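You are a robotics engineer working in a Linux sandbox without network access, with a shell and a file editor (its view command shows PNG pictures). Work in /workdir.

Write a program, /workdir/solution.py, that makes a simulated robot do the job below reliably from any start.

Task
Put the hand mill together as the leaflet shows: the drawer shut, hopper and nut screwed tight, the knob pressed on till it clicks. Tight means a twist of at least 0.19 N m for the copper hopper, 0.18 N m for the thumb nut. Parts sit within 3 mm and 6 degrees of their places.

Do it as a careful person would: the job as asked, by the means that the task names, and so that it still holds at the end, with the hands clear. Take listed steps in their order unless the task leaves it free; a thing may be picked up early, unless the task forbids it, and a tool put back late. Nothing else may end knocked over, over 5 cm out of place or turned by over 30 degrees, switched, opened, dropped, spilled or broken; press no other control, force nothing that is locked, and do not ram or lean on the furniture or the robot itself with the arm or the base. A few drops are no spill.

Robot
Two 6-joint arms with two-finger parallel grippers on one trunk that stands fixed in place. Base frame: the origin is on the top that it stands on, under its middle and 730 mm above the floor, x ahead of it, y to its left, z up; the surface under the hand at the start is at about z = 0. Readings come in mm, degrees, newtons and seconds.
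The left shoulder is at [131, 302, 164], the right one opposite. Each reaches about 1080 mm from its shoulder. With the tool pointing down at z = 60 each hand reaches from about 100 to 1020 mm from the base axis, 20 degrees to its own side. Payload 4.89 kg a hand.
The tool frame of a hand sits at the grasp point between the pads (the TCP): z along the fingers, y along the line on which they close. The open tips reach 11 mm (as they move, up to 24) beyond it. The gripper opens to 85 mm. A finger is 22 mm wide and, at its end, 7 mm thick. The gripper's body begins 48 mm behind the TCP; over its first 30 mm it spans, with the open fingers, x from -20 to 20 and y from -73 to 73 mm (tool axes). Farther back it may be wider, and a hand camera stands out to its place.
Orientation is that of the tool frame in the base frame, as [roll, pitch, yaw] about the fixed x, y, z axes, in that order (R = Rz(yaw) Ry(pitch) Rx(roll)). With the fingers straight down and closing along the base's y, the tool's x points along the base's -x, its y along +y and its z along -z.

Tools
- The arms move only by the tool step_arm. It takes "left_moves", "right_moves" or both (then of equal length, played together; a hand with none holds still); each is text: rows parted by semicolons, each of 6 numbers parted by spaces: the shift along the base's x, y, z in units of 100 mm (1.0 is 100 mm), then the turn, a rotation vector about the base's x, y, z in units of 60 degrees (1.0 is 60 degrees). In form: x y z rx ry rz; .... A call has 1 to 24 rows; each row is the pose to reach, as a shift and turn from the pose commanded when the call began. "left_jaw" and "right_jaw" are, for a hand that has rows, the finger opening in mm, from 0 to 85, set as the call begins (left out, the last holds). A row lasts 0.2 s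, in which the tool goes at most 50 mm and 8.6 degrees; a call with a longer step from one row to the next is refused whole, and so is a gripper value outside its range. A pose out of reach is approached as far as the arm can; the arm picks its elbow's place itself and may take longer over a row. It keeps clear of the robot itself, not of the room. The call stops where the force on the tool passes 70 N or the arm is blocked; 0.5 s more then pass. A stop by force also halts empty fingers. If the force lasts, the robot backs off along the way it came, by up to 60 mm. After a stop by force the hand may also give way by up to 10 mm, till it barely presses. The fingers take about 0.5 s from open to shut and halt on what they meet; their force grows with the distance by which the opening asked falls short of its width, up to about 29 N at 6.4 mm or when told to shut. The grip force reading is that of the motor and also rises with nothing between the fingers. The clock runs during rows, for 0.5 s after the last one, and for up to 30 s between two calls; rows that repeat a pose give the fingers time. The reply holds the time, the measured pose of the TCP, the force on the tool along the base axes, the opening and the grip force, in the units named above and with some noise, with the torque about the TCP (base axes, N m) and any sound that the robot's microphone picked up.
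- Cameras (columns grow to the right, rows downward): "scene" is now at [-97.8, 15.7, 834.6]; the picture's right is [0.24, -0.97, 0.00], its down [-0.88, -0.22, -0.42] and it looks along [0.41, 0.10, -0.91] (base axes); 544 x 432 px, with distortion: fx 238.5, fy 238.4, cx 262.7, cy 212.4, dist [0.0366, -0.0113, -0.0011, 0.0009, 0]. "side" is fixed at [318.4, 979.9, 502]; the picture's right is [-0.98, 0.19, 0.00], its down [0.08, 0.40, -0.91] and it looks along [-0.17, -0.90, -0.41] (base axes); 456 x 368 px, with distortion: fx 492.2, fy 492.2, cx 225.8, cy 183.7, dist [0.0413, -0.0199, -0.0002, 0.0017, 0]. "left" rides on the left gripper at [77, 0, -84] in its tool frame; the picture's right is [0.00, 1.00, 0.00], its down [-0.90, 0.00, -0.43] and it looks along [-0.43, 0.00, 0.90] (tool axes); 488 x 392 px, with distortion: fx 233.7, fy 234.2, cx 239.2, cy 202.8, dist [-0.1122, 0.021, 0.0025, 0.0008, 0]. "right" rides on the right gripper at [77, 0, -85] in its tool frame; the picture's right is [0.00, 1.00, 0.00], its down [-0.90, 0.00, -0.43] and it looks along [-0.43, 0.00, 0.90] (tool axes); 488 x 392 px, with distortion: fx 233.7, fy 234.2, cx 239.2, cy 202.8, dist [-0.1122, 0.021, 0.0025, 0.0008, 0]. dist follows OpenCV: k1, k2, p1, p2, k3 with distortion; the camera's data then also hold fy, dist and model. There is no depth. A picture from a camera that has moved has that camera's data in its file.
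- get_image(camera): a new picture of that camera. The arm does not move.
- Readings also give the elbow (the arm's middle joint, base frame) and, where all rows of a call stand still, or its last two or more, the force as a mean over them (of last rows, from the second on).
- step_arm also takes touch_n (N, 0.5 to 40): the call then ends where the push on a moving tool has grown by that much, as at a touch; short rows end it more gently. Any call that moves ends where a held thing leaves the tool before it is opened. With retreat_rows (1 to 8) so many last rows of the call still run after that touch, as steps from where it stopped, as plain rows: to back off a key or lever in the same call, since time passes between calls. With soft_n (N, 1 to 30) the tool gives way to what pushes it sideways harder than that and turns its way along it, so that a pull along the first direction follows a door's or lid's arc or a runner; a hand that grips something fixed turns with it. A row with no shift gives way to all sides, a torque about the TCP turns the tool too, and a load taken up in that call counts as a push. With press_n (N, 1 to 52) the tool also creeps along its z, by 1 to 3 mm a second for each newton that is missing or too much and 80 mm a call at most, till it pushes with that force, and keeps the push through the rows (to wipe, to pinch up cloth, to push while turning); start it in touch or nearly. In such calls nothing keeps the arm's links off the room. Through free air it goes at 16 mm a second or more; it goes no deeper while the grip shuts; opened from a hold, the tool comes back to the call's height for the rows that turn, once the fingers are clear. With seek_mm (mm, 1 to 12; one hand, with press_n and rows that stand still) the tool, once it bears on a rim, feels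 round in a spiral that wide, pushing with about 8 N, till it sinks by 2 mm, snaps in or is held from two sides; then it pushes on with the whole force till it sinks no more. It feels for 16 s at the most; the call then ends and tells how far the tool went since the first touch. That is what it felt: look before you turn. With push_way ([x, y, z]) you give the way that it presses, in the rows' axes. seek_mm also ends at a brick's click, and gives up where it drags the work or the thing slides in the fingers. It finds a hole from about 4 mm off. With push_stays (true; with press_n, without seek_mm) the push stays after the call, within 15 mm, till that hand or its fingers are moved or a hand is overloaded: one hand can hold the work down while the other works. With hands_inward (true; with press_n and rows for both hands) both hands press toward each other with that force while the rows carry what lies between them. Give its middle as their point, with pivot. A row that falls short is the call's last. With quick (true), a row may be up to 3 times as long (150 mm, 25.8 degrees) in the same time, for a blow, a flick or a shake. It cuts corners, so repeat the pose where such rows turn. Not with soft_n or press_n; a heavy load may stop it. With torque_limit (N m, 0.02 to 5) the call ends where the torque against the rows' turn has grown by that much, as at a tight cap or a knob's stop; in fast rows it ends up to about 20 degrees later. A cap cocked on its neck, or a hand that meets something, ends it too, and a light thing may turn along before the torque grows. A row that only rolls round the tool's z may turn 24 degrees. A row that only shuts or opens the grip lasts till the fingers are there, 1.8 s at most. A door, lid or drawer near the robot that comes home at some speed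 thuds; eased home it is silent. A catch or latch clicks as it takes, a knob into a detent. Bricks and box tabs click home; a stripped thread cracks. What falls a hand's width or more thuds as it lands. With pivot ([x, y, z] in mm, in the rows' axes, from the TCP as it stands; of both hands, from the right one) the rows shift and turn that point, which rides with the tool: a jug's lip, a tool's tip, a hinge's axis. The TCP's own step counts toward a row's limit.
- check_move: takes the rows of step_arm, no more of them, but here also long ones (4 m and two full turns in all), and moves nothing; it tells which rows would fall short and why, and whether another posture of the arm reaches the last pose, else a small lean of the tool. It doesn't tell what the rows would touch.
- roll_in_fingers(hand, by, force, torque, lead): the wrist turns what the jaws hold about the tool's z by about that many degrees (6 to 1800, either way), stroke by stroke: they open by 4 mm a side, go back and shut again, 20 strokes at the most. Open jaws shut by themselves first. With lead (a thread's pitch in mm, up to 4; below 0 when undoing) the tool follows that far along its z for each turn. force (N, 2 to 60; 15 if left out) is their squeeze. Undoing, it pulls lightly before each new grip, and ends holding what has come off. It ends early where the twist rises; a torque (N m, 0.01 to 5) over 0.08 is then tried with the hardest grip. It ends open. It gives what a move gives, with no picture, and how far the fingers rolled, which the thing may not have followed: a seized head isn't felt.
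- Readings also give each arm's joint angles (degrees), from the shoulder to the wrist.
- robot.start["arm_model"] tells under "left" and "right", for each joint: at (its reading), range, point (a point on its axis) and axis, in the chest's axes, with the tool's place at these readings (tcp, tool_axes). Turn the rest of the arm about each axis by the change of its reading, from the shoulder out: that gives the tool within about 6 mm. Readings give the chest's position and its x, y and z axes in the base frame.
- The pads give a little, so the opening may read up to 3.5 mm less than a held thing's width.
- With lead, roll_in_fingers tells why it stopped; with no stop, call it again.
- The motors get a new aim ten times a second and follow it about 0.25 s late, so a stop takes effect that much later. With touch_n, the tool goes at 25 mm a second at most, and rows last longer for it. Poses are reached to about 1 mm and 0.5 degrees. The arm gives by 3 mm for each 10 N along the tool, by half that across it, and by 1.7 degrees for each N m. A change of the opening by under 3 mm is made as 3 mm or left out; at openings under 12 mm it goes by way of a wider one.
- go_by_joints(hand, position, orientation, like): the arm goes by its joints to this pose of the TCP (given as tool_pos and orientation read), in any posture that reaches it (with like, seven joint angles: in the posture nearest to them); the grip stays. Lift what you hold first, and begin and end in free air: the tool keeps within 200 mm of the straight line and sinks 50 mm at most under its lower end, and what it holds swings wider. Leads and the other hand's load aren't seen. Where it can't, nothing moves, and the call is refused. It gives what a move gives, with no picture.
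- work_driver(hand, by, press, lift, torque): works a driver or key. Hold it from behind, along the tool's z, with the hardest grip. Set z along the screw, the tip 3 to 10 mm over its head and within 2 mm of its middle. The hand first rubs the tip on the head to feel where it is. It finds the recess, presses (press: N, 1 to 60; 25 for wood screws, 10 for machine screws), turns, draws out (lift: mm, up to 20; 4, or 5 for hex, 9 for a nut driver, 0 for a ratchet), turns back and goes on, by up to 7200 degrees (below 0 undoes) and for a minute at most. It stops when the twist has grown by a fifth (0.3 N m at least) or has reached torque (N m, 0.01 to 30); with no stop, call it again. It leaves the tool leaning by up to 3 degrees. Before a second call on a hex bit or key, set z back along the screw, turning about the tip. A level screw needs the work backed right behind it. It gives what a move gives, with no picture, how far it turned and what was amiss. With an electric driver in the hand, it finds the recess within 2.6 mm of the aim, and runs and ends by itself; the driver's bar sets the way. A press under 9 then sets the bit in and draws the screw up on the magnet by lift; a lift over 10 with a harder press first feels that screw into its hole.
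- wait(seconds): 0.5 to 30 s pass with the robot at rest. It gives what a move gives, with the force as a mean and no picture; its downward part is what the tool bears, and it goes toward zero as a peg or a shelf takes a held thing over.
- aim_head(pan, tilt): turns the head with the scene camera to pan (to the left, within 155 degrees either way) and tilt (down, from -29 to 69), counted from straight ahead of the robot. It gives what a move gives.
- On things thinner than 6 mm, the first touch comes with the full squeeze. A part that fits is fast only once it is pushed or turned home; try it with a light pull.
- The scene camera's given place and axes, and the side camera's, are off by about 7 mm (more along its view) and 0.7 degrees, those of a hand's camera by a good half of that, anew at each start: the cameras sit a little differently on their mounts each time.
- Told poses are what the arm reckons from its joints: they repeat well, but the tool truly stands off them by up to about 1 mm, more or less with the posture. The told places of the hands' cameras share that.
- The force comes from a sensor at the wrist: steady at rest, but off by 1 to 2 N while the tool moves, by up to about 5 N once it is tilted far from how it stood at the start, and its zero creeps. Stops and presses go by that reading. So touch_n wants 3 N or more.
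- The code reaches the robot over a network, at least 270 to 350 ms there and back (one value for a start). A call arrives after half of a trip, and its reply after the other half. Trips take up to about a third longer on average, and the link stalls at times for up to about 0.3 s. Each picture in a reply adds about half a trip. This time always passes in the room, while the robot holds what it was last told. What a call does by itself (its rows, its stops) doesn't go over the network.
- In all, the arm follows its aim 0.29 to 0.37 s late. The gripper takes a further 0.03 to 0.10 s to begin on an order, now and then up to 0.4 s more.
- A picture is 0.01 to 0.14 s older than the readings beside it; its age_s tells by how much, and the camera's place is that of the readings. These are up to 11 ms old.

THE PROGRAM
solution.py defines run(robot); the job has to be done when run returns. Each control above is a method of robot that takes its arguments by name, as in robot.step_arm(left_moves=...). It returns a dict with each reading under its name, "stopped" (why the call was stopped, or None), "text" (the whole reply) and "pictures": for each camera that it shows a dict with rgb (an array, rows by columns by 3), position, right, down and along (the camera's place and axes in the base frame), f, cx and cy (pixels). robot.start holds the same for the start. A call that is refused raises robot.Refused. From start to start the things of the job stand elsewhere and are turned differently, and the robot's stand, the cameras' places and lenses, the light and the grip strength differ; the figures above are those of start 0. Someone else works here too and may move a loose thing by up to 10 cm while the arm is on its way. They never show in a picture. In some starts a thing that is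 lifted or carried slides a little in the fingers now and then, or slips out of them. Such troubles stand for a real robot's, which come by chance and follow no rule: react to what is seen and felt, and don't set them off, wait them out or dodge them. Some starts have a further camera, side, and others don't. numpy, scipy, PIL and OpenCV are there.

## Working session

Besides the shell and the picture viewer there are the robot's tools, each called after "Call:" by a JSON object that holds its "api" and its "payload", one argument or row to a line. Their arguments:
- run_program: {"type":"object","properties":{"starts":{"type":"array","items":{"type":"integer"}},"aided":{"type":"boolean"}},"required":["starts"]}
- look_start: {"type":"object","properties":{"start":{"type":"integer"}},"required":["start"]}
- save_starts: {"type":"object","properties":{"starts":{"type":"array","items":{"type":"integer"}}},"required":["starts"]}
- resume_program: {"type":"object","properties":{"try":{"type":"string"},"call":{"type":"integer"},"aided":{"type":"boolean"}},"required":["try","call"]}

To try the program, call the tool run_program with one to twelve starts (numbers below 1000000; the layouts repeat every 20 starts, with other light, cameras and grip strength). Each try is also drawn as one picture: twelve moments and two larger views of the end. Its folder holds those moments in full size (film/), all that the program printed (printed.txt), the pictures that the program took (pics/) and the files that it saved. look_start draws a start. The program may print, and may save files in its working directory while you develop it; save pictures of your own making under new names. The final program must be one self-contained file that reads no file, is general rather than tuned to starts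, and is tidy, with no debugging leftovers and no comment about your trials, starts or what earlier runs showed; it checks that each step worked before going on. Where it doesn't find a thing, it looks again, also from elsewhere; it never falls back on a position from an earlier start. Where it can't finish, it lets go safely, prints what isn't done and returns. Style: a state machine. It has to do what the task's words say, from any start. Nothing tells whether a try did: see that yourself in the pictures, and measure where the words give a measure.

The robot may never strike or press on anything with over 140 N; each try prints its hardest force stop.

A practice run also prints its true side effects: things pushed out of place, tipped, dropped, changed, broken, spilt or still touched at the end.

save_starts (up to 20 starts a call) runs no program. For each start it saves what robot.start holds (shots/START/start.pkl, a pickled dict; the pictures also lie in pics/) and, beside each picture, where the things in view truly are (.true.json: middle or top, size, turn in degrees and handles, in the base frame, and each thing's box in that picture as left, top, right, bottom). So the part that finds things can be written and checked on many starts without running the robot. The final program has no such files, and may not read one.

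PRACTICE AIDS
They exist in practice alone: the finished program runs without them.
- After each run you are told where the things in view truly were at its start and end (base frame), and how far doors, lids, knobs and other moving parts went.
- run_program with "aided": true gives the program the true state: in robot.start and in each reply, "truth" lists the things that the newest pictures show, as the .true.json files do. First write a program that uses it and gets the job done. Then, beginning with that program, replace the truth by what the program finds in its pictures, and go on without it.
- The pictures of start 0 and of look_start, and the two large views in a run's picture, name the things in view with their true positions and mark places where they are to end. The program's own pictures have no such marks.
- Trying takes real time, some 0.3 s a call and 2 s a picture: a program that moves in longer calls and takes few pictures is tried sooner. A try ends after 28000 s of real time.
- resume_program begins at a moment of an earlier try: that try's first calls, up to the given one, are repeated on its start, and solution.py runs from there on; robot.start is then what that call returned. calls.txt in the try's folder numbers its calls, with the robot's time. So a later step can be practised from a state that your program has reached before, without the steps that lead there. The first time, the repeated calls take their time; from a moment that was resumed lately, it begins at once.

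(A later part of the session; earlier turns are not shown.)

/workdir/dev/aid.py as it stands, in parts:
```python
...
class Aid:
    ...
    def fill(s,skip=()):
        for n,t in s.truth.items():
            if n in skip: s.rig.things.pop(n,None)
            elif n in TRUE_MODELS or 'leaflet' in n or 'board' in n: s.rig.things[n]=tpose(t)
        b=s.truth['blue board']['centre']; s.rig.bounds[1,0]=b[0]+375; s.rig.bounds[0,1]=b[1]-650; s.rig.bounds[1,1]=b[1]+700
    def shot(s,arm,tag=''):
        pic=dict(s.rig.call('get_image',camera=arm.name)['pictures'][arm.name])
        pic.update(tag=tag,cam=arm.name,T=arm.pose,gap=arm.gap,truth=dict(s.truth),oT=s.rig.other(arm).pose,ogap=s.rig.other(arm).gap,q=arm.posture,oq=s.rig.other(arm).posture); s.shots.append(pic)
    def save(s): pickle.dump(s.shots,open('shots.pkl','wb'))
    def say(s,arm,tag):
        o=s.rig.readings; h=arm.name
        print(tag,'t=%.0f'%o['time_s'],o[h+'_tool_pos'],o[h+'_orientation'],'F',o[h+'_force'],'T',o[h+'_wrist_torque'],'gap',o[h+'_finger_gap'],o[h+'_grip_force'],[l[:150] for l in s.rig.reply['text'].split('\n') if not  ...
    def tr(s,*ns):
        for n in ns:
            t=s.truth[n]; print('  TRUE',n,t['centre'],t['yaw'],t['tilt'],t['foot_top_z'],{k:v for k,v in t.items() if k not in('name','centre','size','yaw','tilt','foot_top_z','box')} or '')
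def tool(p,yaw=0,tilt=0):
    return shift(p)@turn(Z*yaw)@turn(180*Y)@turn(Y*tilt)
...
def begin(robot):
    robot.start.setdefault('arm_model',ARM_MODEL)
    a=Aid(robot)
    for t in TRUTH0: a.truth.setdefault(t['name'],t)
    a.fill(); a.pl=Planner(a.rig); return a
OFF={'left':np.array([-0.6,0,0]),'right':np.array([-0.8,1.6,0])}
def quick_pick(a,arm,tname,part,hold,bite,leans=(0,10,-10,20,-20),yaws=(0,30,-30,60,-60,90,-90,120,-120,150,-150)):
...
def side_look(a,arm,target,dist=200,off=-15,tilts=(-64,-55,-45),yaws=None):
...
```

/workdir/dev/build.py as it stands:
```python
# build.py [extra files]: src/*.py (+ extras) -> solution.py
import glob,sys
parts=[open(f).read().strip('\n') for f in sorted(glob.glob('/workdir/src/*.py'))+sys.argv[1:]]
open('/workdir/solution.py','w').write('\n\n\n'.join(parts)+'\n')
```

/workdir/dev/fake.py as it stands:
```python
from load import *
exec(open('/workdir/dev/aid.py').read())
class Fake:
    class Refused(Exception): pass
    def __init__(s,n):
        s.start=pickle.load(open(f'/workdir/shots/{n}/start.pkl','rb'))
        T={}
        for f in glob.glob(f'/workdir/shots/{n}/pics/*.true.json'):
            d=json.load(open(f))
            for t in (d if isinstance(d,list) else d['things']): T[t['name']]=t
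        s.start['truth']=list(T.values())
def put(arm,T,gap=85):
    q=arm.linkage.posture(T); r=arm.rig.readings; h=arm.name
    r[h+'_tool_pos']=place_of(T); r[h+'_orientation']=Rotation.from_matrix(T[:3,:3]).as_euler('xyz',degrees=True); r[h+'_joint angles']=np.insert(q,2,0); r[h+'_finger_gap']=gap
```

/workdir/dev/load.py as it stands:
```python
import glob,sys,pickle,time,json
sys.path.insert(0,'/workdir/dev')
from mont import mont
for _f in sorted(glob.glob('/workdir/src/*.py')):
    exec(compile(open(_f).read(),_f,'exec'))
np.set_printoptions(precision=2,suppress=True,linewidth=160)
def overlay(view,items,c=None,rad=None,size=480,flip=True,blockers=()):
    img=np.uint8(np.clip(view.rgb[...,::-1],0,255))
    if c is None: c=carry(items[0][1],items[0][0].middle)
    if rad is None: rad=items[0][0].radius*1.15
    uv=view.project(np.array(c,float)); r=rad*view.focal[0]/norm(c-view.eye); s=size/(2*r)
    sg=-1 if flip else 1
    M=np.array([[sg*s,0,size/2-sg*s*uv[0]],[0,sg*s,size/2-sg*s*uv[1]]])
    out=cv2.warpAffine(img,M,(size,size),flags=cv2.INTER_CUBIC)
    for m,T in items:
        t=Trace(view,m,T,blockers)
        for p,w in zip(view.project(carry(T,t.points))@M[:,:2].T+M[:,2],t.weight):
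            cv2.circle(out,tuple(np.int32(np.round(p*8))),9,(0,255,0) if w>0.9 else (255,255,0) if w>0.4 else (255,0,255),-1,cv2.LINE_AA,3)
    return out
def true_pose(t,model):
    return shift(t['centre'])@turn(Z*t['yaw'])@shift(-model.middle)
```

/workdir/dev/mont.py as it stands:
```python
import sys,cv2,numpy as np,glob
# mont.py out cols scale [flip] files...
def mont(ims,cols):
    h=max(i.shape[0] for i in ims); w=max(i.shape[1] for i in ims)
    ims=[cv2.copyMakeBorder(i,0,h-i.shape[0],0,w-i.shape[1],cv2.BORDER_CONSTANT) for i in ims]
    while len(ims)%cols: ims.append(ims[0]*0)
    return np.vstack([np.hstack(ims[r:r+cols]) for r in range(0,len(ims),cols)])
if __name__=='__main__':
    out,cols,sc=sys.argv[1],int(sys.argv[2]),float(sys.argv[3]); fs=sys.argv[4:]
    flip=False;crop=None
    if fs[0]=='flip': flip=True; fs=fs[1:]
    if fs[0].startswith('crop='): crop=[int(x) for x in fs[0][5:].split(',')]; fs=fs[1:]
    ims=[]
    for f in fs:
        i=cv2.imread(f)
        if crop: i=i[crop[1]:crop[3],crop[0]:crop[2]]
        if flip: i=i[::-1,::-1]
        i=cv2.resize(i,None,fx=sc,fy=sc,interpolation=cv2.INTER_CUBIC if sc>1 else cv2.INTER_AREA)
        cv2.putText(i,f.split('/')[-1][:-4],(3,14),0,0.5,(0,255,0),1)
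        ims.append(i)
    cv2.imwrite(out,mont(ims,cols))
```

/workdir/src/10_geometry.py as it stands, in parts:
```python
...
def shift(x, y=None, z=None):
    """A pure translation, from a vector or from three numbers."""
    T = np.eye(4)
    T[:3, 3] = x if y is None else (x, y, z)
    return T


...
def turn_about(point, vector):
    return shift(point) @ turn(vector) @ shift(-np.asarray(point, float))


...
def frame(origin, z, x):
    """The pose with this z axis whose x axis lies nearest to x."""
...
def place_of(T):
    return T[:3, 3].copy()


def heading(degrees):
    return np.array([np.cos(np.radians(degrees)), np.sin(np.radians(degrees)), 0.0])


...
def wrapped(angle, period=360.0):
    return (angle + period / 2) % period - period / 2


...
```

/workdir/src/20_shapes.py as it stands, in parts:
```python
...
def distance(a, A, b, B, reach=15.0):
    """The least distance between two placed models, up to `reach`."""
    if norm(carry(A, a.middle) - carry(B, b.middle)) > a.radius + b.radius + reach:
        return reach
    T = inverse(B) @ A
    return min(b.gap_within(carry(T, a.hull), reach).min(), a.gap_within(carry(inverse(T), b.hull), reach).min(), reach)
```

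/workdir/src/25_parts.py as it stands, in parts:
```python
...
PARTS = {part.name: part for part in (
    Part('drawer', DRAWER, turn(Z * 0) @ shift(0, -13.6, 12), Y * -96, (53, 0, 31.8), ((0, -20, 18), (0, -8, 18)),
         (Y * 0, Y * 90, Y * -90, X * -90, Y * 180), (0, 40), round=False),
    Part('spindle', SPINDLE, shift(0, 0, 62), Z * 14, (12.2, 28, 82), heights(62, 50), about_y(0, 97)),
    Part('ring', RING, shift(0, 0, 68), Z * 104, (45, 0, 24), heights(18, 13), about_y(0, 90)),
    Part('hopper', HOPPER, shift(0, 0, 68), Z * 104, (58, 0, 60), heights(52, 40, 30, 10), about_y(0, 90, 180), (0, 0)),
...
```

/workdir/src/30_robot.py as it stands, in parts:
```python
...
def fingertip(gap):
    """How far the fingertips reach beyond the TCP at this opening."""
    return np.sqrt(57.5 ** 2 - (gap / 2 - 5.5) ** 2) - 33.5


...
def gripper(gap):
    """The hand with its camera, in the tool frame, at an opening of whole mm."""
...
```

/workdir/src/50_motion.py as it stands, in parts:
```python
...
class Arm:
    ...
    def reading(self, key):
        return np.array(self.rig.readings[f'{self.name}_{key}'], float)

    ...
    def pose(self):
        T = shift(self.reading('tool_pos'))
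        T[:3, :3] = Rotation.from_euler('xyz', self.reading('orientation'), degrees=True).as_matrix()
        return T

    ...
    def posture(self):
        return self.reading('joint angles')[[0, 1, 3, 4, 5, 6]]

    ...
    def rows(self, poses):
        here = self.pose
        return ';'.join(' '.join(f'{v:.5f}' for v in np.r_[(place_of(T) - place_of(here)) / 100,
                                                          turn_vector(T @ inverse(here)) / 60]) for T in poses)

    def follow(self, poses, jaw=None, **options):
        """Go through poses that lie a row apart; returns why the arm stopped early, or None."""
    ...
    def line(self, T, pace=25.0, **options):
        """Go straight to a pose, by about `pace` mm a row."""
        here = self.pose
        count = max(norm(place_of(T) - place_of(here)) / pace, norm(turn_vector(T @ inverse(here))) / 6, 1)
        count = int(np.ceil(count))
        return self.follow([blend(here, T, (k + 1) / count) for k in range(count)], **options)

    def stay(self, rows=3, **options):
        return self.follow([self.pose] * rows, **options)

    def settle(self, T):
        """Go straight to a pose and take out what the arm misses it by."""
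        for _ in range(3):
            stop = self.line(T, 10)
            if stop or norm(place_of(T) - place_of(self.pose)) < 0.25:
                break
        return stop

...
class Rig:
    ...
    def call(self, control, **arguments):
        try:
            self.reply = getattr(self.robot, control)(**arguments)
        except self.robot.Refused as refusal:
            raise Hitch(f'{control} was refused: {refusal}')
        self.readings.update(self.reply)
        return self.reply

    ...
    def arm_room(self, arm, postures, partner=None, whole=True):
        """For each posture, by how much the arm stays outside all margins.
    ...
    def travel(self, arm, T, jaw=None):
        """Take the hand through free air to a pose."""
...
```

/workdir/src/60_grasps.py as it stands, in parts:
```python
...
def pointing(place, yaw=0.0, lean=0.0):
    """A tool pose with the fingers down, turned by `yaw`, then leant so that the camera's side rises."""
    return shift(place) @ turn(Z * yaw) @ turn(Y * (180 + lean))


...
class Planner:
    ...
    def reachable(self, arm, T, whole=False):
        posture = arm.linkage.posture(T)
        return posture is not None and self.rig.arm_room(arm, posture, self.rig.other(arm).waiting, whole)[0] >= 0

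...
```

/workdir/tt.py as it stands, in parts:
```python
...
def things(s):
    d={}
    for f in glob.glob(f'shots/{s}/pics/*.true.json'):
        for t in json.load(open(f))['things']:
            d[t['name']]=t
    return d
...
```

```bash
cd /workdir && tail -3 runs/025_start9/calls.txt && cat > dev/exp.py <<'EOF'
def run(robot):
    a=begin(robot); rig=a.rig; L,R=a.L,a.R
    a.shot(L,'side'); a.shot(R,'x'); a.tr('mill crank','cone spindle','hand mill stand','thumb nut')
    rig.call('roll_in_fingers',hand='right',by=(a.truth['mill crank']['yaw']-90)%360,lead=1,torque=0.24); a.say(R,'roll'); a.shot(L,'side'); a.tr('thumb nut','cone spindle','mill crank')
    a.fill(skip=('mill crank',))
    yaw=a.truth['mill crank']['yaw']; c=np.array((315.3,50.3,0))+OFF['left']; d=heading(yaw)
    for lean in (55,60,50,45,65):
        z=-d*np.sin(np.radians(lean))-Z*np.cos(np.radians(lean))
        T=frame(c+d*62+Z*164,z,Z)@shift(0,0,8-fingertip(14))
        print(lean,L.linkage.posture(T),a.pl.reachable(L,T))
        if a.pl.reachable(L,T): break
    rig.travel(L,T@shift(0,0,-70),jaw=36); a.shot(L,'crank'); L.line(T@shift(0,0,-10)); L.settle(T); a.shot(L,'crank'); a.say(L,'fork'); a.tr('mill crank')
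    L.stay(4,jaw=18); a.say(L,'fork'); a.shot(L,'crank'); a.tr('mill crank')
    for k in range(3):
        rig.call('roll_in_fingers',hand='right',by=1200,lead=1,torque=0.24); a.say(R,'roll'); a.say(L,'L'); a.shot(L,'side'); a.shot(R,'nut'); a.tr('thumb nut','cone spindle','mill crank','hand mill stand')
        if 'twist' in rig.readings['text'] or R.reading('finger_gap')<0: break
    a.save()
EOF
sed -i "s/a.say(R,'roll'); a.say(L,'L')/txt=rig.reply['text']; a.say(R,'roll'); a.say(L,'L')/; s/'twist' in rig.readings\['text'\] or R.reading('finger_gap')<0/'twist' in txt/" dev/exp.py
python3 dev/build.py dev/aid.py dev/const9.py dev/exp.py
```

```text
172 433.3 s roll_in_fingers
173 433.6 s get_image
174 434.1 s get_image
```

Call:
{"api": "resume_program", "payload": {
  "try": "025_start9",
  "call": 174,
  "aided": true
}}

```text
start 9: the program crashed; ended at 464 s after 4 calls; force stops 0; side effects: none; picture: runs/026_start9/film.png
truly, at the start (base frame, mm): hand mill stand middle [300.0, 50.0, 50.0], turned -90.0 degrees; spice drawer middle [252.0, 200.0, 30.0], turned -90.0 degrees; cone spindle middle [238.0, 336.0, 67.0], turned -23.0 degrees; grinding ring middle [385.0, 334.0, 24.0], turned 123.0 degrees; hopper lid middle [359.0, -137.0, 21.0], turned -24.0 degrees; setting collar middle [187.0, -239.0, 17.0], turned -16.0 degrees; mill crank middle [295.0, -123.0, 23.0], turned -90.0 degrees; mill brush middle [240.0, -218.0, 51.0], turned -90.0 degrees; copper hopper middle [380.0, 200.0, 42.0], turned -90.0 degrees; thumb nut middle [272.0, -259.0, 21.0], turned 142.0 degrees; crank knob middle [173.0, -61.0, 28.0], turned -4.0 degrees; lunch jar leaflet middle [577.0, 270.0, 133.0], turned -90.0 degrees; hand mill leaflet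 middle [557.0, -235.0, 133.0], turned -92.0 degrees; blue board middle [300.0, 50.0, 6.0], turned -90.0 degrees
truly, at the end (base frame, mm): hand mill stand middle [301.0, 50.0, 50.0], turned -90.0 degrees; spice drawer middle [298.0, 50.0, 42.0], turned -90.0 degrees; hopper lid middle [315.0, 50.0, 143.0], turned -14.0 degrees; setting collar middle [315.0, 50.0, 159.0], turned -93.0 degrees; mill crank middle [281.0, 32.0, 171.0], turned -152.0 degrees; mill brush middle [240.0, -218.0, 51.0], turned -90.0 degrees; copper hopper middle [316.0, 50.0, 110.0], turned -83.0 degrees; thumb nut middle [315.0, 50.0, 185.0], turned -132.0 degrees; crank knob middle [173.0, -61.0, 28.0], turned -4.0 degrees; blue board middle [300.0, 50.0, 6.0], turned -90.0 degrees; lunch jar leaflet middle [577.0, 270.0, 133.0], turned -90.0 degrees; hand mill leaflet middle [557.0, -235.0, 133.0], turned -92.0 degrees
  TRUE mill crank [349.0, 69.0, 171.0] 29.0 8 [153.0, 188.0] 
  TRUE cone spindle [315.0, 50.0, 129.0] 119.0 0 [74.0, 184.0] 
  TRUE hand mill stand [301.0, 50.0, 50.0] -90.0 0 [12.0, 88.0] 
  TRUE thumb nut [315.0, 50.0, 186.0] 167.0 0 [177.0, 194.0] 
roll t=463 [315.8, 49.2, 201.1] [179.0, 0.3, -119.3] F [0.6, -0.5, -0.1] T [0.09, 0.08, 0.01] gap 38.4 0.1 ['fingers rolled: 299.0', 'strokes: 4']
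  TRUE thumb nut [315.0, 50.0, 185.0] -132.0 0 [177.0, 194.0] 
  TRUE cone spindle [315.0, 50.0, 129.0] 119.0 0 [74.0, 184.0] 
  TRUE mill crank [281.0, 32.0, 171.0] -152.0 8 [153.0, 188.0] 
55 [ 72.84  10.37 118.15 113.49 143.56 -71.53] False
60 [ 74.25  12.38 117.56 109.76 147.81 -66.53] False
50 [ 71.22   8.42 118.56 116.18 139.13 -75.83] False
45 [ 69.39   6.54 118.86 118.07 134.53 -79.61] False
65 [ 75.44  14.44 116.72 104.66 151.82 -60.51] False
Traceback (most recent call last):
  File "solution.py", line 1082, in run
    rig.travel(L,T@shift(0,0,-70),jaw=36); a.shot(L,'crank'); L.line(T@shift(0,0,-10)); L.settle(T); a.shot(L,'crank'); a.say(L,'fork'); a.tr('mill crank')
    ~~~~~~~~~~^^^^^^^^^^^^^^^^^^^^^^^^^^^
  File "solution.py", line 880, in travel
    raise Hitch(f'the {arm.name} arm finds no way')
<run_path>.Hitch: the left arm finds no way
```

```bash
cd /workdir && cat > dev/exp.py <<'EOF'
def run(robot):
    a=begin(robot); rig=a.rig; L,R=a.L,a.R
    a.shot(L,'side'); a.shot(R,'x'); a.tr('mill crank','cone spindle','hand mill stand','thumb nut')
    a.fill(skip=('mill crank',))
    N=R.pose; R.line(shift(0,0,60)@N); rig.travel(R,R.home)
    yaw=a.truth['mill crank']['yaw']; c=np.array((315.3,50.3,0))+OFF['left']
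    def fork(yaw,lean):
        d=heading(yaw); z=-d*np.sin(np.radians(lean))-Z*np.cos(np.radians(lean))
        return frame(c+d*58+Z*164,z,Z)@shift(0,0,8-fingertip(14))
    for lean in (55,60,50,45,65):
        T=fork(yaw,lean)
        print(lean,L.linkage.posture(T),a.pl.reachable(L,T),L.linkage.posture(fork(90,lean)),a.pl.reachable(L,fork(90,lean)),a.pl.reachable(L,fork(60,lean)))
        if a.pl.reachable(L,T) and a.pl.reachable(L,fork(60,lean)): break
    rig.travel(L,T@shift(0,0,-70),jaw=36); a.shot(L,'crank'); L.line(T@shift(0,0,-10)); L.settle(T); a.shot(L,'crank'); a.say(L,'fork'); a.tr('mill crank')
    L.stay(4,jaw=18); a.say(L,'fork'); a.shot(L,'crank'); a.tr('mill crank')
    L.follow([fork(y,lean) for y in np.linspace(yaw,60,8)]); a.shot(L,'crank'); a.tr('mill crank')
    rig.travel(R,shift(0,0,70)@N); R.line(shift(0,0,8)@N); R.settle(tool((314.4,51.6,201.5)))
    print('room',rig.arm_room(R,[R.linkage.posture(tool((314.4,51.6,201.5),y)) for y in range(-180,180,30)],whole=False))
    for k in range(3):
        rig.call('roll_in_fingers',hand='right',by=1200,lead=1,torque=0.24); txt=rig.reply['text']; a.say(R,'roll'); a.say(L,'L'); a.shot(L,'side'); a.shot(R,'nut'); a.tr('thumb nut','cone spindle','mill crank','hand mill stand')
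        if 'twist' in txt: break
    a.save()
EOF
python3 dev/build.py dev/aid.py dev/const9.py dev/exp.py
```

```text
(no output)
```

Call:
{"api": "resume_program", "payload": {
  "try": "025_start9",
  "call": 174,
  "aided": true
}}

```text
start 9: the program crashed; ended at 459 s after 16 calls; force stops 0; side effects: mill crank is still touched; picture: runs/027_start9/film.png
truly, at the start (base frame, mm): hand mill stand middle [300.0, 50.0, 50.0], turned -90.0 degrees; spice drawer middle [252.0, 200.0, 30.0], turned -90.0 degrees; cone spindle middle [238.0, 336.0, 67.0], turned -23.0 degrees; grinding ring middle [385.0, 334.0, 24.0], turned 123.0 degrees; hopper lid middle [359.0, -137.0, 21.0], turned -24.0 degrees; setting collar middle [187.0, -239.0, 17.0], turned -16.0 degrees; mill crank middle [295.0, -123.0, 23.0], turned -90.0 degrees; mill brush middle [240.0, -218.0, 51.0], turned -90.0 degrees; copper hopper middle [380.0, 200.0, 42.0], turned -90.0 degrees; thumb nut middle [272.0, -259.0, 21.0], turned 142.0 degrees; crank knob middle [173.0, -61.0, 28.0], turned -4.0 degrees; lunch jar leaflet middle [577.0, 270.0, 133.0], turned -90.0 degrees; hand mill leaflet middle [557.0, -235.0, 133.0], turned -92.0 degrees; blue board middle [300.0, 50.0, 6.0], turned -90.0 degrees
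truly, at the end (base frame, mm): hand mill stand middle [301.0, 50.0, 50.0], turned -90.0 degrees; spice drawer middle [298.0, 50.0, 42.0], turned -90.0 degrees; hopper lid middle [316.0, 51.0, 143.0], turned -15.0 degrees; setting collar middle [316.0, 51.0, 159.0], turned 115.0 degrees; mill crank middle [336.0, 84.0, 171.0], turned 59.0 degrees; mill brush middle [240.0, -218.0, 51.0], turned -90.0 degrees; copper hopper middle [316.0, 50.0, 110.0], turned -83.0 degrees; thumb nut middle [316.0, 51.0, 186.0], turned -163.0 degrees; crank knob middle [173.0, -61.0, 28.0], turned -4.0 degrees; blue board middle [300.0, 50.0, 6.0], turned -90.0 degrees; lunch jar leaflet middle [577.0, 270.0, 133.0], turned -90.0 degrees; hand mill leaflet middle [557.0, -235.0, 133.0], turned -92.0 degrees
  TRUE mill crank [349.0, 69.0, 171.0] 29.0 8 [153.0, 188.0] 
  TRUE cone spindle [238.0, 336.0, 67.0] -23.0 0 [12.0, 122.0] 
  TRUE hand mill stand [301.0, 50.0, 50.0] -90.0 0 [12.0, 88.0] 
  TRUE thumb nut [315.0, 50.0, 186.0] 167.0 0 [177.0, 194.0] 
55 [ 11.75  15.92 102.63  71.3   57.67  26.3 ] True [ -7.87 -26.23 149.33 112.05  35.76  76.46] True True
fork t=453 [377.0, 85.2, 172.9] [179.7, -55.0, -150.8] F [-1.6, 1.4, 0.5] T [-0.04, -0.16, 0.2] gap 36.3 0.1 ['taken']
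  TRUE mill crank [349.0, 69.0, 171.0] 29.0 8 [153.0, 188.0] 
fork t=455 [377.0, 85.2, 172.8] [-179.4, -55.2, -151.5] F [-1.2, 1.1, 0.4] T [-0.05, -0.12, 0.15] gap 18.4 0.0 []
  TRUE mill crank [349.0, 69.0, 171.0] 29.0 8 [153.0, 188.0] 
  TRUE mill crank [336.0, 84.0, 171.0] 59.0 8 [154.0, 188.0] 
Traceback (most recent call last):
  File "solution.py", line 1087, in run
    rig.travel(R,shift(0,0,70)@N); R.line(shift(0,0,8)@N); R.settle(tool((314.4,51.6,201.5)))
    ~~~~~~~~~~^^^^^^^^^^^^^^^^^^^
  File "solution.py", line 880, in travel
    raise Hitch(f'the {arm.name} arm finds no way')
<run_path>.Hitch: the right arm finds no way
```

```bash
cd /workdir/dev && cat > t11.py <<'EOF'
from fake import *
exec(open('const9.py').read())
for n in (9,):
  a=begin(Fake(n)); rig=a.rig; L,R=a.L,a.R
  a.rig.things={k:v for k,v in rig.things.items() if k in('pole',) or 'leaflet' in k or 'board' in k}
  for c in ((315,50,0),(265,-100,0),(365,100,0),(265,100,0)):
    c=np.array(c,float)
    print('centre',c)
    for holder,worker in ((R,L),):
      W=[worker.linkage.posture(tool(c+Z*201,y)) for y in range(-180,180,30)]
      for lean in (40,50,60,70,80):
        row=[]
        for yaw in range(-180,61,15):
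            d=heading(yaw); z=-d*np.sin(np.radians(lean))-Z*np.cos(np.radians(lean))
            T=frame(c+d*58+Z*164,z,-Z)@shift(0,0,8-fingertip(14))
            q=holder.linkage.posture(T)
            if q is None: row.append('   -'); continue
            row.append('%4d'%min(rig.arm_room(holder,q,w,whole=True)[0] for w in W))
        print(holder.name,lean,''.join(row))
      print('        ',''.join('%4d'%y for y in range(-180,61,15)))
EOF
python3 t11.py
```

```text
Traceback (most recent call last):
  File "/workdir/dev/t11.py", line 4, in <module>
    a=begin(Fake(n)); rig=a.rig; L,R=a.L,a.R
  File "<string>", line 40, in begin
NameError: name 'ARM_MODEL' is not defined
```

```bash
cd /workdir/dev && sed -i "s#^exec(open('/workdir/dev/aid.py').read())#exec(open('/workdir/dev/aid.py').read()); exec(open('/workdir/dev/const9.py').read())#" fake.py && python3 t11.py
```

```text
centre [315.  50.   0.]
right 40  -53 -43 -53 -43 -53 -43 -53 -43 -53 -43 -53 -43 -53 -43 -53   -   -
right 50  -37 -29 -37 -29 -37 -29 -37 -29 -37 -29 -37 -29 -37 -29   -   -   -
right 60  -49 -27 -17 -17 -17 -16 -17 -16 -17 -17 -17 -17 -17 -17   -   -   -
right 70  -61 -39 -13 -16 -13 -16   -   - -13 -16 -24 -47 -40   -   -   -   -
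right 80    - -37 -13   -   - -15   -   - -13 -15 -54   -   -   -   -   -   -
         -180-165-150-135-120-105 -90 -75 -60 -45 -30 -15   0  15  30  45  60
centre [ 265. -100.    0.]
right 40  -53 -43 -64   -   - -43 -53 -43 -33 -43 -53 -43 -53 -43   -   - -74
right 50  -37 -29   -   -   -   - -37 -29 -15 -29 -37 -29 -37 -29   -   - -46
right 60  -17 -17   -   -   -   - -17 -17 -14 -17 -17 -17 -17   -   -   -   -
right 70    - -16   -   -   -   - -13 -16 -13 -16 -14 -16   -   -   -   -   -
right 80    - -32   -   -   -   - -18 -15 -13 -15   -   -   -   -   -   -   -
         -180-165-150-135-120-105 -90 -75 -60 -45 -30 -15   0  15  30  45  60
centre [365. 100.   0.]
right 40  -53 -43 -53 -43 -53 -43 -53 -43 -53 -43 -33 -43 -53 -43 -53   -   -
right 50  -37 -29 -37 -29 -37 -29 -37 -29 -37 -29 -15 -29 -37 -29   -   -   -
right 60  -17 -17 -17 -17 -17 -16 -17 -16 -17 -17 -22 -23 -42 -46   -   -   -
right 70  -27 -16 -13 -16 -13 -16 -13   - -13 -26 -58 -49 -74   -   -   -   -
right 80    - -50 -13 -15 -13 -15   -   -   - -55 -80 -77   -   -   -   -   -
         -180-165-150-135-120-105 -90 -75 -60 -45 -30 -15   0  15  30  45  60
centre [265. 100.   0.]
right 40  -53 -43 -53 -43 -53 -43 -53 -43 -53 -43 -33 -43 -53 -43 -53   -   -
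right 50  -64 -58 -37 -29 -37 -29 -37 -29 -37 -29 -15 -29 -37 -29 -37   -   -
right 60  -57 -54 -27 -17 -17 -16 -17 -16 -17 -17 -14 -17 -17 -17 -32   -   -
right 70    - -43 -24 -16 -13 -16 -13   - -13 -16 -13 -16 -14 -16   -   -   -
right 80    - -43 -28 -15 -13 -15   -   -   - -15 -13 -15   -   -   -   -   -
         -180-165-150-135-120-105 -90 -75 -60 -45 -30 -15   0  15  30  45  60
```

```bash
cd /workdir && cat > dev/exp.py <<'EOF'
def run(robot):
    a=begin(robot); rig=a.rig; L,R=a.L,a.R
    a.shot(L,'side'); a.shot(R,'x'); a.tr('mill crank','cone spindle','hand mill stand','thumb nut')
    a.fill(skip=('mill crank','cone spindle'))
    N=R.pose; R.line(shift(0,0,60)@N); rig.travel(R,R.home)
    yaw=a.truth['mill crank']['yaw']; c=np.array((315.3,50.3,0))+OFF['left']
    def fork(yaw,lean,up=-1):
        d=heading(yaw); z=-d*np.sin(np.radians(lean))-Z*np.cos(np.radians(lean))
        return frame(c+d*58+Z*163,z,Z*up)@shift(0,0,8-fingertip(14))
    T=fork(yaw,45,1)
    rig.travel(L,T@shift(0,0,-70),jaw=36); L.line(T@shift(0,0,-10)); L.settle(T)
    L.stay(4,jaw=18); L.follow([fork(y,45,1) for y in np.linspace(yaw,120,16)]); a.shot(L,'crank'); a.tr('mill crank')
    L.stay(3,jaw=36); L.line(L.pose@shift(0,0,-70)); a.shot(L,'crank'); yaw=a.truth['mill crank']['yaw']
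    lean=60
    T=fork(yaw,lean); print(L.linkage.posture(T),a.pl.reachable(L,T))
    rig.travel(L,T@shift(0,0,-70),jaw=36); a.shot(L,'crank'); L.line(T@shift(0,0,-10)); L.settle(T); a.shot(L,'crank'); a.say(L,'fork'); a.tr('mill crank')
    L.stay(4,jaw=18); a.say(L,'fork'); a.shot(L,'crank'); a.tr('mill crank')
    N=tool((314.4,51.6,201.5))
    rig.travel(R,shift(0,0,120)@N); print(R.line(shift(0,0,8)@N)); R.settle(N); a.say(R,'at nut')
    print('exact',[round(distance(gripper(18),L.pose,gripper(38),tool((314.4,51.6,201.5),y),60)) for y in range(-180,180,30)])
    for s in (-1,1):
        print(rig.call('check_move',right_moves=R.rows([tool((314.4,51.6,201.5),s*y) for y in range(15,180,15)]))['text'][:400])
    for k in range(3):
        rig.call('roll_in_fingers',hand='right',by=1200,lead=1,torque=0.24); txt=rig.reply['text']; a.say(R,'roll'); a.say(L,'L'); a.shot(L,'side'); a.shot(R,'nut'); a.tr('thumb nut','cone spindle','mill crank','hand mill stand')
        if 'twist' in txt: break
    a.save()
EOF
python3 dev/build.py dev/aid.py dev/const9.py dev/exp.py
```

```text
(no output)
```

Call:
{"api": "resume_program", "payload": {
  "try": "025_start9",
  "call": 174,
  "aided": true
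}}

```text
start 9: the program crashed; ended at 462 s after 16 calls; force stops 0; side effects: none; picture: runs/028_start9/film.png
truly, at the start (base frame, mm): hand mill stand middle [300.0, 50.0, 50.0], turned -90.0 degrees; spice drawer middle [252.0, 200.0, 30.0], turned -90.0 degrees; cone spindle middle [238.0, 336.0, 67.0], turned -23.0 degrees; grinding ring middle [385.0, 334.0, 24.0], turned 123.0 degrees; hopper lid middle [359.0, -137.0, 21.0], turned -24.0 degrees; setting collar middle [187.0, -239.0, 17.0], turned -16.0 degrees; mill crank middle [295.0, -123.0, 23.0], turned -90.0 degrees; mill brush middle [240.0, -218.0, 51.0], turned -90.0 degrees; copper hopper middle [380.0, 200.0, 42.0], turned -90.0 degrees; thumb nut middle [272.0, -259.0, 21.0], turned 142.0 degrees; crank knob middle [173.0, -61.0, 28.0], turned -4.0 degrees; lunch jar leaflet middle [577.0, 270.0, 133.0], turned -90.0 degrees; hand mill leaflet middle [557.0, -235.0, 133.0], turned -92.0 degrees; blue board middle [300.0, 50.0, 6.0], turned -90.0 degrees
truly, at the end (base frame, mm): hand mill stand middle [301.0, 50.0, 50.0], turned -90.0 degrees; spice drawer middle [298.0, 50.0, 42.0], turned -90.0 degrees; hopper lid middle [316.0, 51.0, 143.0], turned -15.0 degrees; setting collar middle [315.0, 51.0, 159.0], turned 165.0 degrees; mill crank middle [300.0, 86.0, 171.0], turned 114.0 degrees; mill brush middle [240.0, -218.0, 51.0], turned -90.0 degrees; copper hopper middle [316.0, 50.0, 110.0], turned -83.0 degrees; thumb nut middle [316.0, 51.0, 186.0], turned -108.0 degrees; crank knob middle [173.0, -61.0, 28.0], turned -4.0 degrees; blue board middle [300.0, 50.0, 6.0], turned -90.0 degrees; lunch jar leaflet middle [577.0, 270.0, 133.0], turned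 -90.0 degrees; hand mill leaflet middle [557.0, -235.0, 133.0], turned -92.0 degrees
  TRUE mill crank [349.0, 69.0, 171.0] 29.0 8 [153.0, 188.0] 
  TRUE cone spindle [238.0, 336.0, 67.0] -23.0 0 [12.0, 122.0] 
  TRUE hand mill stand [301.0, 50.0, 50.0] -90.0 0 [12.0, 88.0] 
  TRUE thumb nut [315.0, 50.0, 186.0] 167.0 0 [177.0, 194.0] 
  TRUE mill crank [299.0, 86.0, 171.0] 114.0 8 [153.0, 188.0] 
None False
Traceback (most recent call last):
  File "solution.py", line 1086, in run
    rig.travel(L,T@shift(0,0,-70),jaw=36); a.shot(L,'crank'); L.line(T@shift(0,0,-10)); L.settle(T); a.shot(L,'crank'); a.say(L,'fork'); a.tr('mill crank')
    ~~~~~~~~~~^^^^^^^^^^^^^^^^^^^^^^^^^^^
  File "solution.py", line 880, in travel
    raise Hitch(f'the {arm.name} arm finds no way')
<run_path>.Hitch: the left arm finds no way
```

```bash
cd /workdir && python3 - <<'EOF'
s=open('dev/exp.py').read()
i=s.index("    T=fork(yaw,45,1)"); j=s.index("    lean=60")
s=s[:i]+s[j:]
open('dev/exp.py','w').write(s)
EOF
cd dev && cat > t12.py <<'EOF'
from fake import *
a=begin(Fake(9)); rig=a.rig; L,R=a.L,a.R
a.rig.things={k:v for k,v in rig.things.items() if k in('pole',) or 'leaflet' in k or 'board' in k}
c=np.array((315,50,0.))
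for lean in (50,60,70):
  for yaw in range(0,181,15):
    d=heading(yaw); z=-d*np.sin(np.radians(lean))-Z*np.cos(np.radians(lean))
    T=frame(c+d*58+Z*164,z,-Z)@shift(0,0,8-fingertip(14))
    print(lean,yaw,L.linkage.posture(T),a.pl.reachable(L,T),a.pl.reachable(L,T@shift(0,0,-70),True))
print(L.linkage.limits)
EOF
python3 t12.py
```

```text
50 0 [  23.63   25.64   85.85   63.98   72.11 -164.29] True False
50 15 [  17.96   19.83   94.79   69.62   65.37 -157.37] True True
50 30 [  12.4    12.95  104.77   76.37   58.9  -149.59] True True
50 45 [   7.06    5.01  115.41   84.19   52.83 -140.5 ] True True
50 60 [   2.13   -4.12  126.42   93.17   47.37 -129.44] True True
50 75 [  -2.01  -14.59  137.43  103.62   42.9  -115.45] True True
50 90 [ -4.56 -26.24 147.93 116.28  40.22 -97.07] True True
50 105 [ -3.47 -36.82 157.08 133.66  41.36 -72.39] True True
50 120 None False False
50 135 None False False
50 150 [ 48.81 -10.68 157.11 194.88 104.3   12.35] True True
50 165 [ 62.28  -4.07 149.03 183.92 124.25  34.84] True True
50 180 [ 68.84  -0.13 139.76 162.91 135.59  58.94] True False
60 0 [  22.71   31.49   80.81   54.33   70.47 -168.18] False False
60 15 [  16.6    25.31   90.79   60.23   63.01 -162.9 ] False False
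60 30 [  10.53   18.09  101.81   67.12   55.75 -156.85] True True
60 45 [   4.57    9.77  113.53   74.98   48.76 -149.59] True True
60 60 [  -1.16    0.1   125.7    83.93   42.18 -140.41] True True
60 75 [  -6.43  -11.4   138.08   94.35   36.28 -128.14] True True
60 90 [ -10.68  -25.41  150.33  107.13   31.68 -110.66] True True
60 105 None False False
60 120 None False False
60 135 None False False
60 150 [ 51.41   4.77 160.73 223.69 108.43  11.09] True False
60 165 [ 66.45   7.61 151.25 206.04 132.63  32.11] True True
60 180 [ 72.89   7.76 141.68 176.44 145.86  58.37] False False
70 0 None False False
70 15 [  15.66   30.99   87.02   50.94   61.37 -168.54] False False
70 30 [   9.23   23.67   98.81   57.66   53.53 -164.4 ] False False
70 45 [   2.83   15.34  111.28   65.08   45.85 -159.31] True True
70 60 [  -3.49    5.66  124.21   73.28   38.4  -152.66] True True
70 75 [  -9.62   -6.09  137.47   82.52   31.32 -143.26] True True
70 90 [ -15.27  -21.62  150.92   93.41   24.97 -128.6 ] True True
70 105 None False False
70 120 None False False
70 135 None False False
70 150 None False False
70 165 [ 69.75  22.41 150.77 230.94 140.12  25.83] True False
70 180 [ 75.91  18.61 142.18 194.56 155.7   53.73] False False
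[[-170.  170.]
 [ -95.  112.]
 [   2.  164.]
 [ -66.  273.]
 [-170.  170.]
 [-175.  175.]]
```

```bash
cd /workdir && python3 dev/build.py dev/aid.py dev/const9.py dev/exp.py
```

```text
(no output)
```

Call:
{"api": "resume_program", "payload": {
  "try": "025_start9",
  "call": 174,
  "aided": true
}}

```text
start 9: the program ran to its end; ended at 585 s after 26 calls; force stops 0; side effects: none; picture: runs/029_start9/film.png
truly, at the start (base frame, mm): hand mill stand middle [300.0, 50.0, 50.0], turned -90.0 degrees; spice drawer middle [252.0, 200.0, 30.0], turned -90.0 degrees; cone spindle middle [238.0, 336.0, 67.0], turned -23.0 degrees; grinding ring middle [385.0, 334.0, 24.0], turned 123.0 degrees; hopper lid middle [359.0, -137.0, 21.0], turned -24.0 degrees; setting collar middle [187.0, -239.0, 17.0], turned -16.0 degrees; mill crank middle [295.0, -123.0, 23.0], turned -90.0 degrees; mill brush middle [240.0, -218.0, 51.0], turned -90.0 degrees; copper hopper middle [380.0, 200.0, 42.0], turned -90.0 degrees; thumb nut middle [272.0, -259.0, 21.0], turned 142.0 degrees; crank knob middle [173.0, -61.0, 28.0], turned -4.0 degrees; lunch jar leaflet middle [577.0, 270.0, 133.0], turned -90.0 degrees; hand mill leaflet middle [557.0, -235.0, 133.0], turned -92.0 degrees; blue board middle [300.0, 50.0, 6.0], turned -90.0 degrees
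truly, at the end (base frame, mm): hand mill stand middle [301.0, 50.0, 50.0], turned -90.0 degrees; spice drawer middle [298.0, 50.0, 42.0], turned -90.0 degrees; hopper lid middle [315.0, 51.0, 143.0], turned -13.0 degrees; setting collar middle [315.0, 51.0, 158.0], turned 84.0 degrees; mill crank middle [348.0, 70.0, 174.0], turned 31.0 degrees; mill brush middle [240.0, -218.0, 51.0], turned -90.0 degrees; copper hopper middle [316.0, 50.0, 110.0], turned -83.0 degrees; thumb nut middle [315.0, 51.0, 181.0], turned -106.0 degrees; crank knob middle [173.0, -61.0, 28.0], turned -4.0 degrees; blue board middle [300.0, 50.0, 6.0], turned -90.0 degrees; lunch jar leaflet middle [577.0, 270.0, 133.0], turned -90.0 degrees; hand mill leaflet middle [557.0, -235.0, 133.0], turned -92.0 degrees
  TRUE mill crank [349.0, 69.0, 171.0] 29.0 8 [153.0, 188.0] 
  TRUE cone spindle [238.0, 336.0, 67.0] -23.0 0 [12.0, 122.0] 
  TRUE hand mill stand [301.0, 50.0, 50.0] -90.0 0 [12.0, 88.0] 
  TRUE thumb nut [315.0, 50.0, 186.0] 167.0 0 [177.0, 194.0] 
[  10.91   18.63  101.19   66.78   56.25 -157.31] True
fork t=451 [376.9, 85.3, 171.0] [-179.8, 60.0, 29.3] F [-2.1, 1.8, 0.2] T [-0.11, -0.14, 0.31] gap 36.3 0.0 ['taken']
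  TRUE mill crank [349.0, 69.0, 171.0] 29.0 8 [153.0, 188.0] 
fork t=453 [376.9, 85.3, 171.0] [-179.8, 60.0, 29.3] F [-1.9, 1.8, 0.3] T [-0.1, -0.15, 0.31] gap 18.4 0.0 []
  TRUE mill crank [349.0, 69.0, 171.0] 29.0 8 [153.0, 188.0] 
None
at nut t=462 [315.0, 51.0, 200.7] [179.9, -0.2, -179.8] F [0.6, -0.1, 0.1] T [0.01, 0.09, 0.01] gap 38.4 0.1 []
exact [25, 24, 24, 21, 20, 20, 25, 35, 24, 21, 20, 20]
right hand would fall short: row 9, 10, 11 (row 9: joint 6 at its end (1 is at the shoulder); short by 1.0 mm and 7.0 degrees; another posture of the arm reaches the last pose)
every row is in reach
roll t=525 [315.3, 50.7, 198.3] [-179.6, 0.3, 79.7] F [0.6, -0.3, -0.6] T [0.05, 0.1, 0.01] gap 38.9 0.1 ['fingers rolled: 1000.0', 'strokes: 7']
L t=525 [377.0, 85.3, 171.0] [-179.8, 60.0, 29.3] F [-2.0, 1.6, 0.0] T [-0.13, -0.11, 0.29] gap 18.4 0.0 ['fingers rolled: 1000.0', 'strokes: 7']
  TRUE thumb nut [315.0, 51.0, 183.0] -111.0 0 [174.0, 191.0] 
  TRUE cone spindle [238.0, 336.0, 67.0] -23.0 0 [12.0, 122.0] 
  TRUE mill crank [349.0, 69.0, 173.0] 27.0 4 [159.0, 186.0] 
  TRUE hand mill stand [301.0, 50.0, 50.0] -90.0 0 [12.0, 88.0] 
roll t=584 [315.8, 50.7, 196.3] [-179.8, -0.1, 146.5] F [0.0, -0.6, -0.2] T [0.07, 0.03, -0.01] gap 38.4 0.0 ['fingers rolled: 675.0', 'strokes: 6', 'stopped: the twist at the wrist rose to the torque asked for']
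L t=584 [376.9, 85.3, 171.0] [-179.8, 60.0, 29.3] F [-2.7, 1.4, 0.5] T [-0.06, -0.21, 0.28] gap 18.4 0.1 ['fingers rolled: 675.0', 'strokes: 6', 'stopped: the twist at the wrist rose to the torque asked for']
  TRUE thumb nut [315.0, 51.0, 181.0] -106.0 0 [172.0, 189.0] 
  TRUE cone spindle [238.0, 336.0, 67.0] -23.0 0 [12.0, 122.0] 
  TRUE mill crank [348.0, 70.0, 174.0] 31.0 0 [163.0, 184.0] 
  TRUE hand mill stand [301.0, 50.0, 50.0] -90.0 0 [12.0, 88.0]
```

```bash
cd /workdir && ls runs/029_start9/pics/*.png && tail -4 runs/029_start9/calls.txt && python3 dev/mont.py pics/a.png 3 1.0 $(ls runs/029_start9/pics/*.png | tail -7)
```

```text
runs/029_start9/pics/221_right.png
runs/029_start9/pics/222_left.png
runs/029_start9/pics/223_right.png
runs/029_start9/pics/227_left.png
runs/029_start9/pics/232_left.png
runs/029_start9/pics/234_left.png
runs/029_start9/pics/245_left.png
runs/029_start9/pics/246_right.png
runs/029_start9/pics/249_left.png
runs/029_start9/pics/250_right.png
197 525.9 s get_image
198 583.5 s roll_in_fingers
199 583.9 s get_image
200 584.3 s get_image
```

View /workdir/pics/a.png

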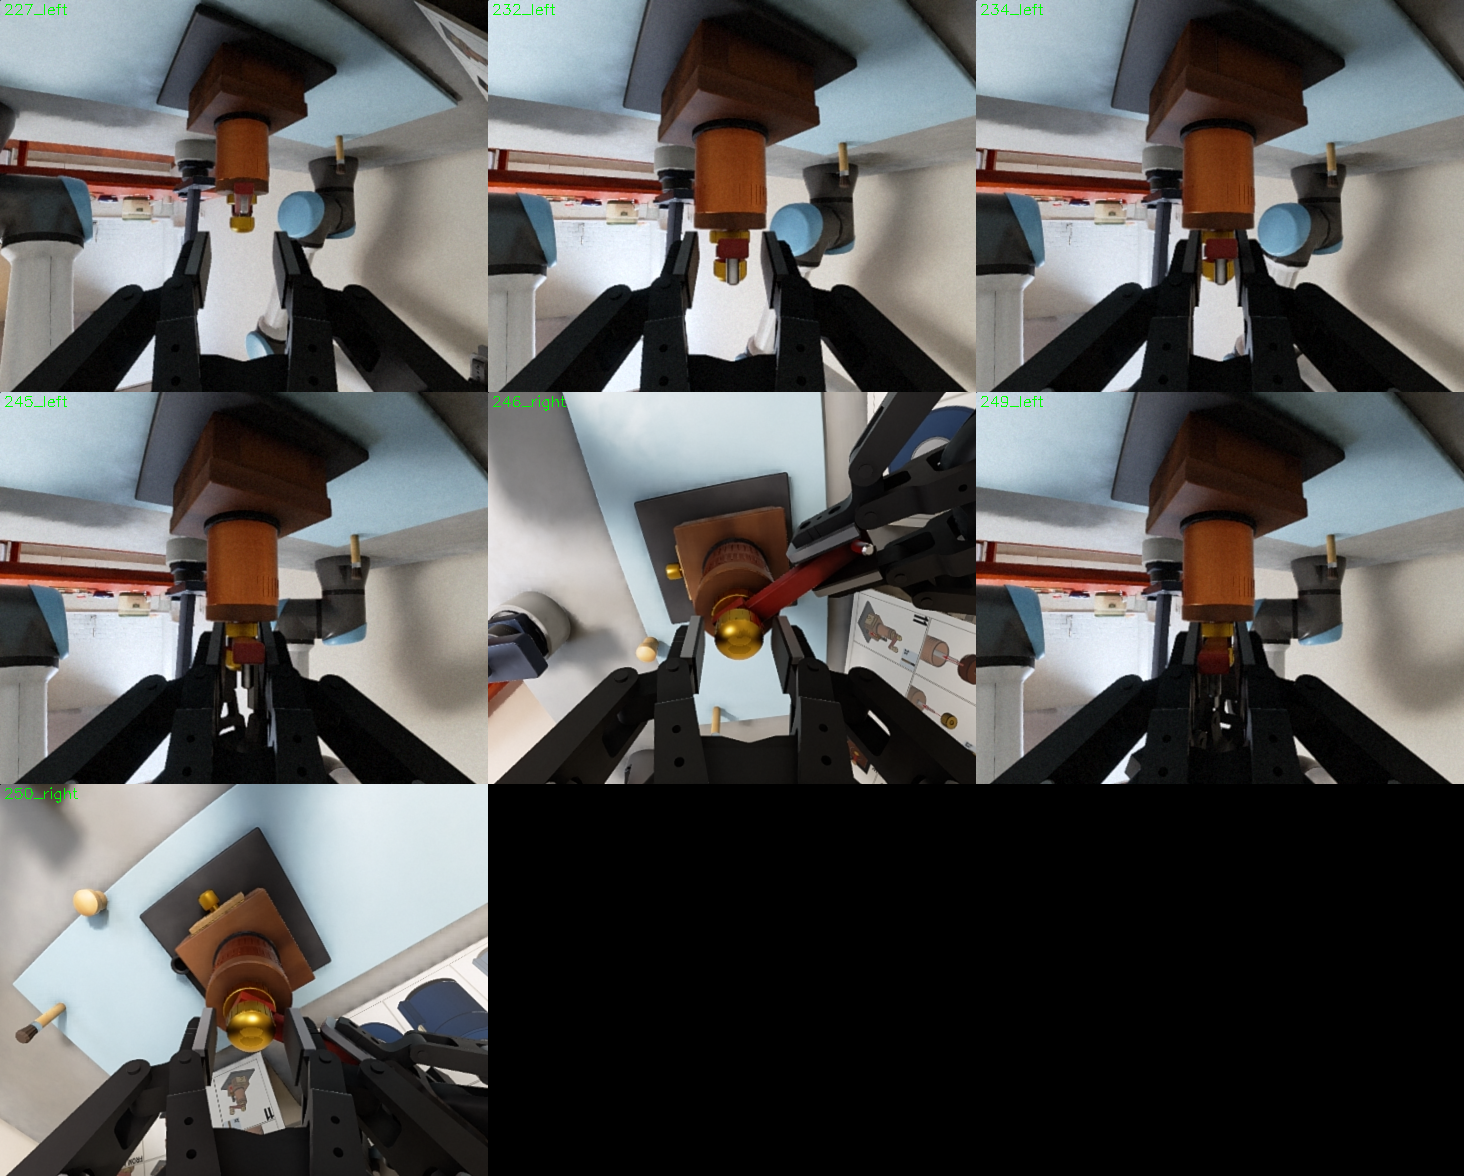

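```bash
cd /workdir && cat > dev/exp.py <<'EOF'
def run(robot):
    a=begin(robot); rig=a.rig; L,R=a.L,a.R
    a.shot(L,'side'); a.shot(R,'x'); a.tr('mill crank','hand mill stand','thumb nut')
    R.stay(4,jaw=0); rig.call('wait',seconds=1); a.say(R,'gripped'); P=R.pose
    R.follow([turn_about(place_of(P),Z*-1.0*(i+1))@P for i in range(20)],torque_limit=0.24); a.say(R,'twist'); rig.call('wait',seconds=1); a.say(R,'rest'); a.say(L,'L')
    a.shot(R,'x'); a.tr('mill crank','thumb nut')
    R.line(turn_about(place_of(R.pose),Z*2)@R.pose)
    L.stay(3,jaw=36); L.line(L.pose@shift(0,0,-90)); a.fill(skip=('mill crank','cone spindle','thumb nut')); rig.travel(L,L.home)
    a.shot(R,'x'); d=wrapped(-90-a.truth['mill crank']['yaw']); print(R.posture,d)
    R.stay(3,jaw=40); P=tool(place_of(R.pose),-d/2); R.line(P); R.stay(4,jaw=0); R.line(turn_about(place_of(P),Z*d)@P); R.stay(3,jaw=40); R.line(shift(0,0,70)@R.pose); a.shot(R,'x'); a.tr('mill crank','thumb nut')
    a.fill(skip=('cone spindle',))
    k=a.truth['crank knob']['centre']
    side_look(a,R,k,dist=170,tilts=(-55,-45,-35)); a.shot(R,'knob side')
    rig.travel(R,R.home)
    side_look(a,L,(315,-30,185),dist=220,yaws=(-30,-45,-15,30,45,-60,60)); a.shot(L,'top side')
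    H,yaw,lean=quick_pick(a,R,'crank knob',PARTS['knob'],Z*22,8,leans=(0,))
    a.shot(R,'knob in hand')
    t=a.truth['mill crank']; c=np.array((315.3,50.5,0))+heading(t['yaw'])*80+OFF['right']
    for y in (0,-30,30,-60,60,-90):
        T=pointing(c,y,0); T=shift(c+Z*184-place_of(T@H))@T
        if a.pl.reachable(R,shift(0,0,70)@T,True): break
    rig.travel(R,shift(0,0,70)@T); R.line(shift(0,0,12)@T); R.settle(shift(0,0,6)@T); a.shot(L,'side'); a.shot(R,'knob'); a.tr('crank knob','mill crank')
    a.save()
EOF
python3 dev/build.py dev/aid.py dev/const9.py dev/exp.py
```

```text
(no output)
```

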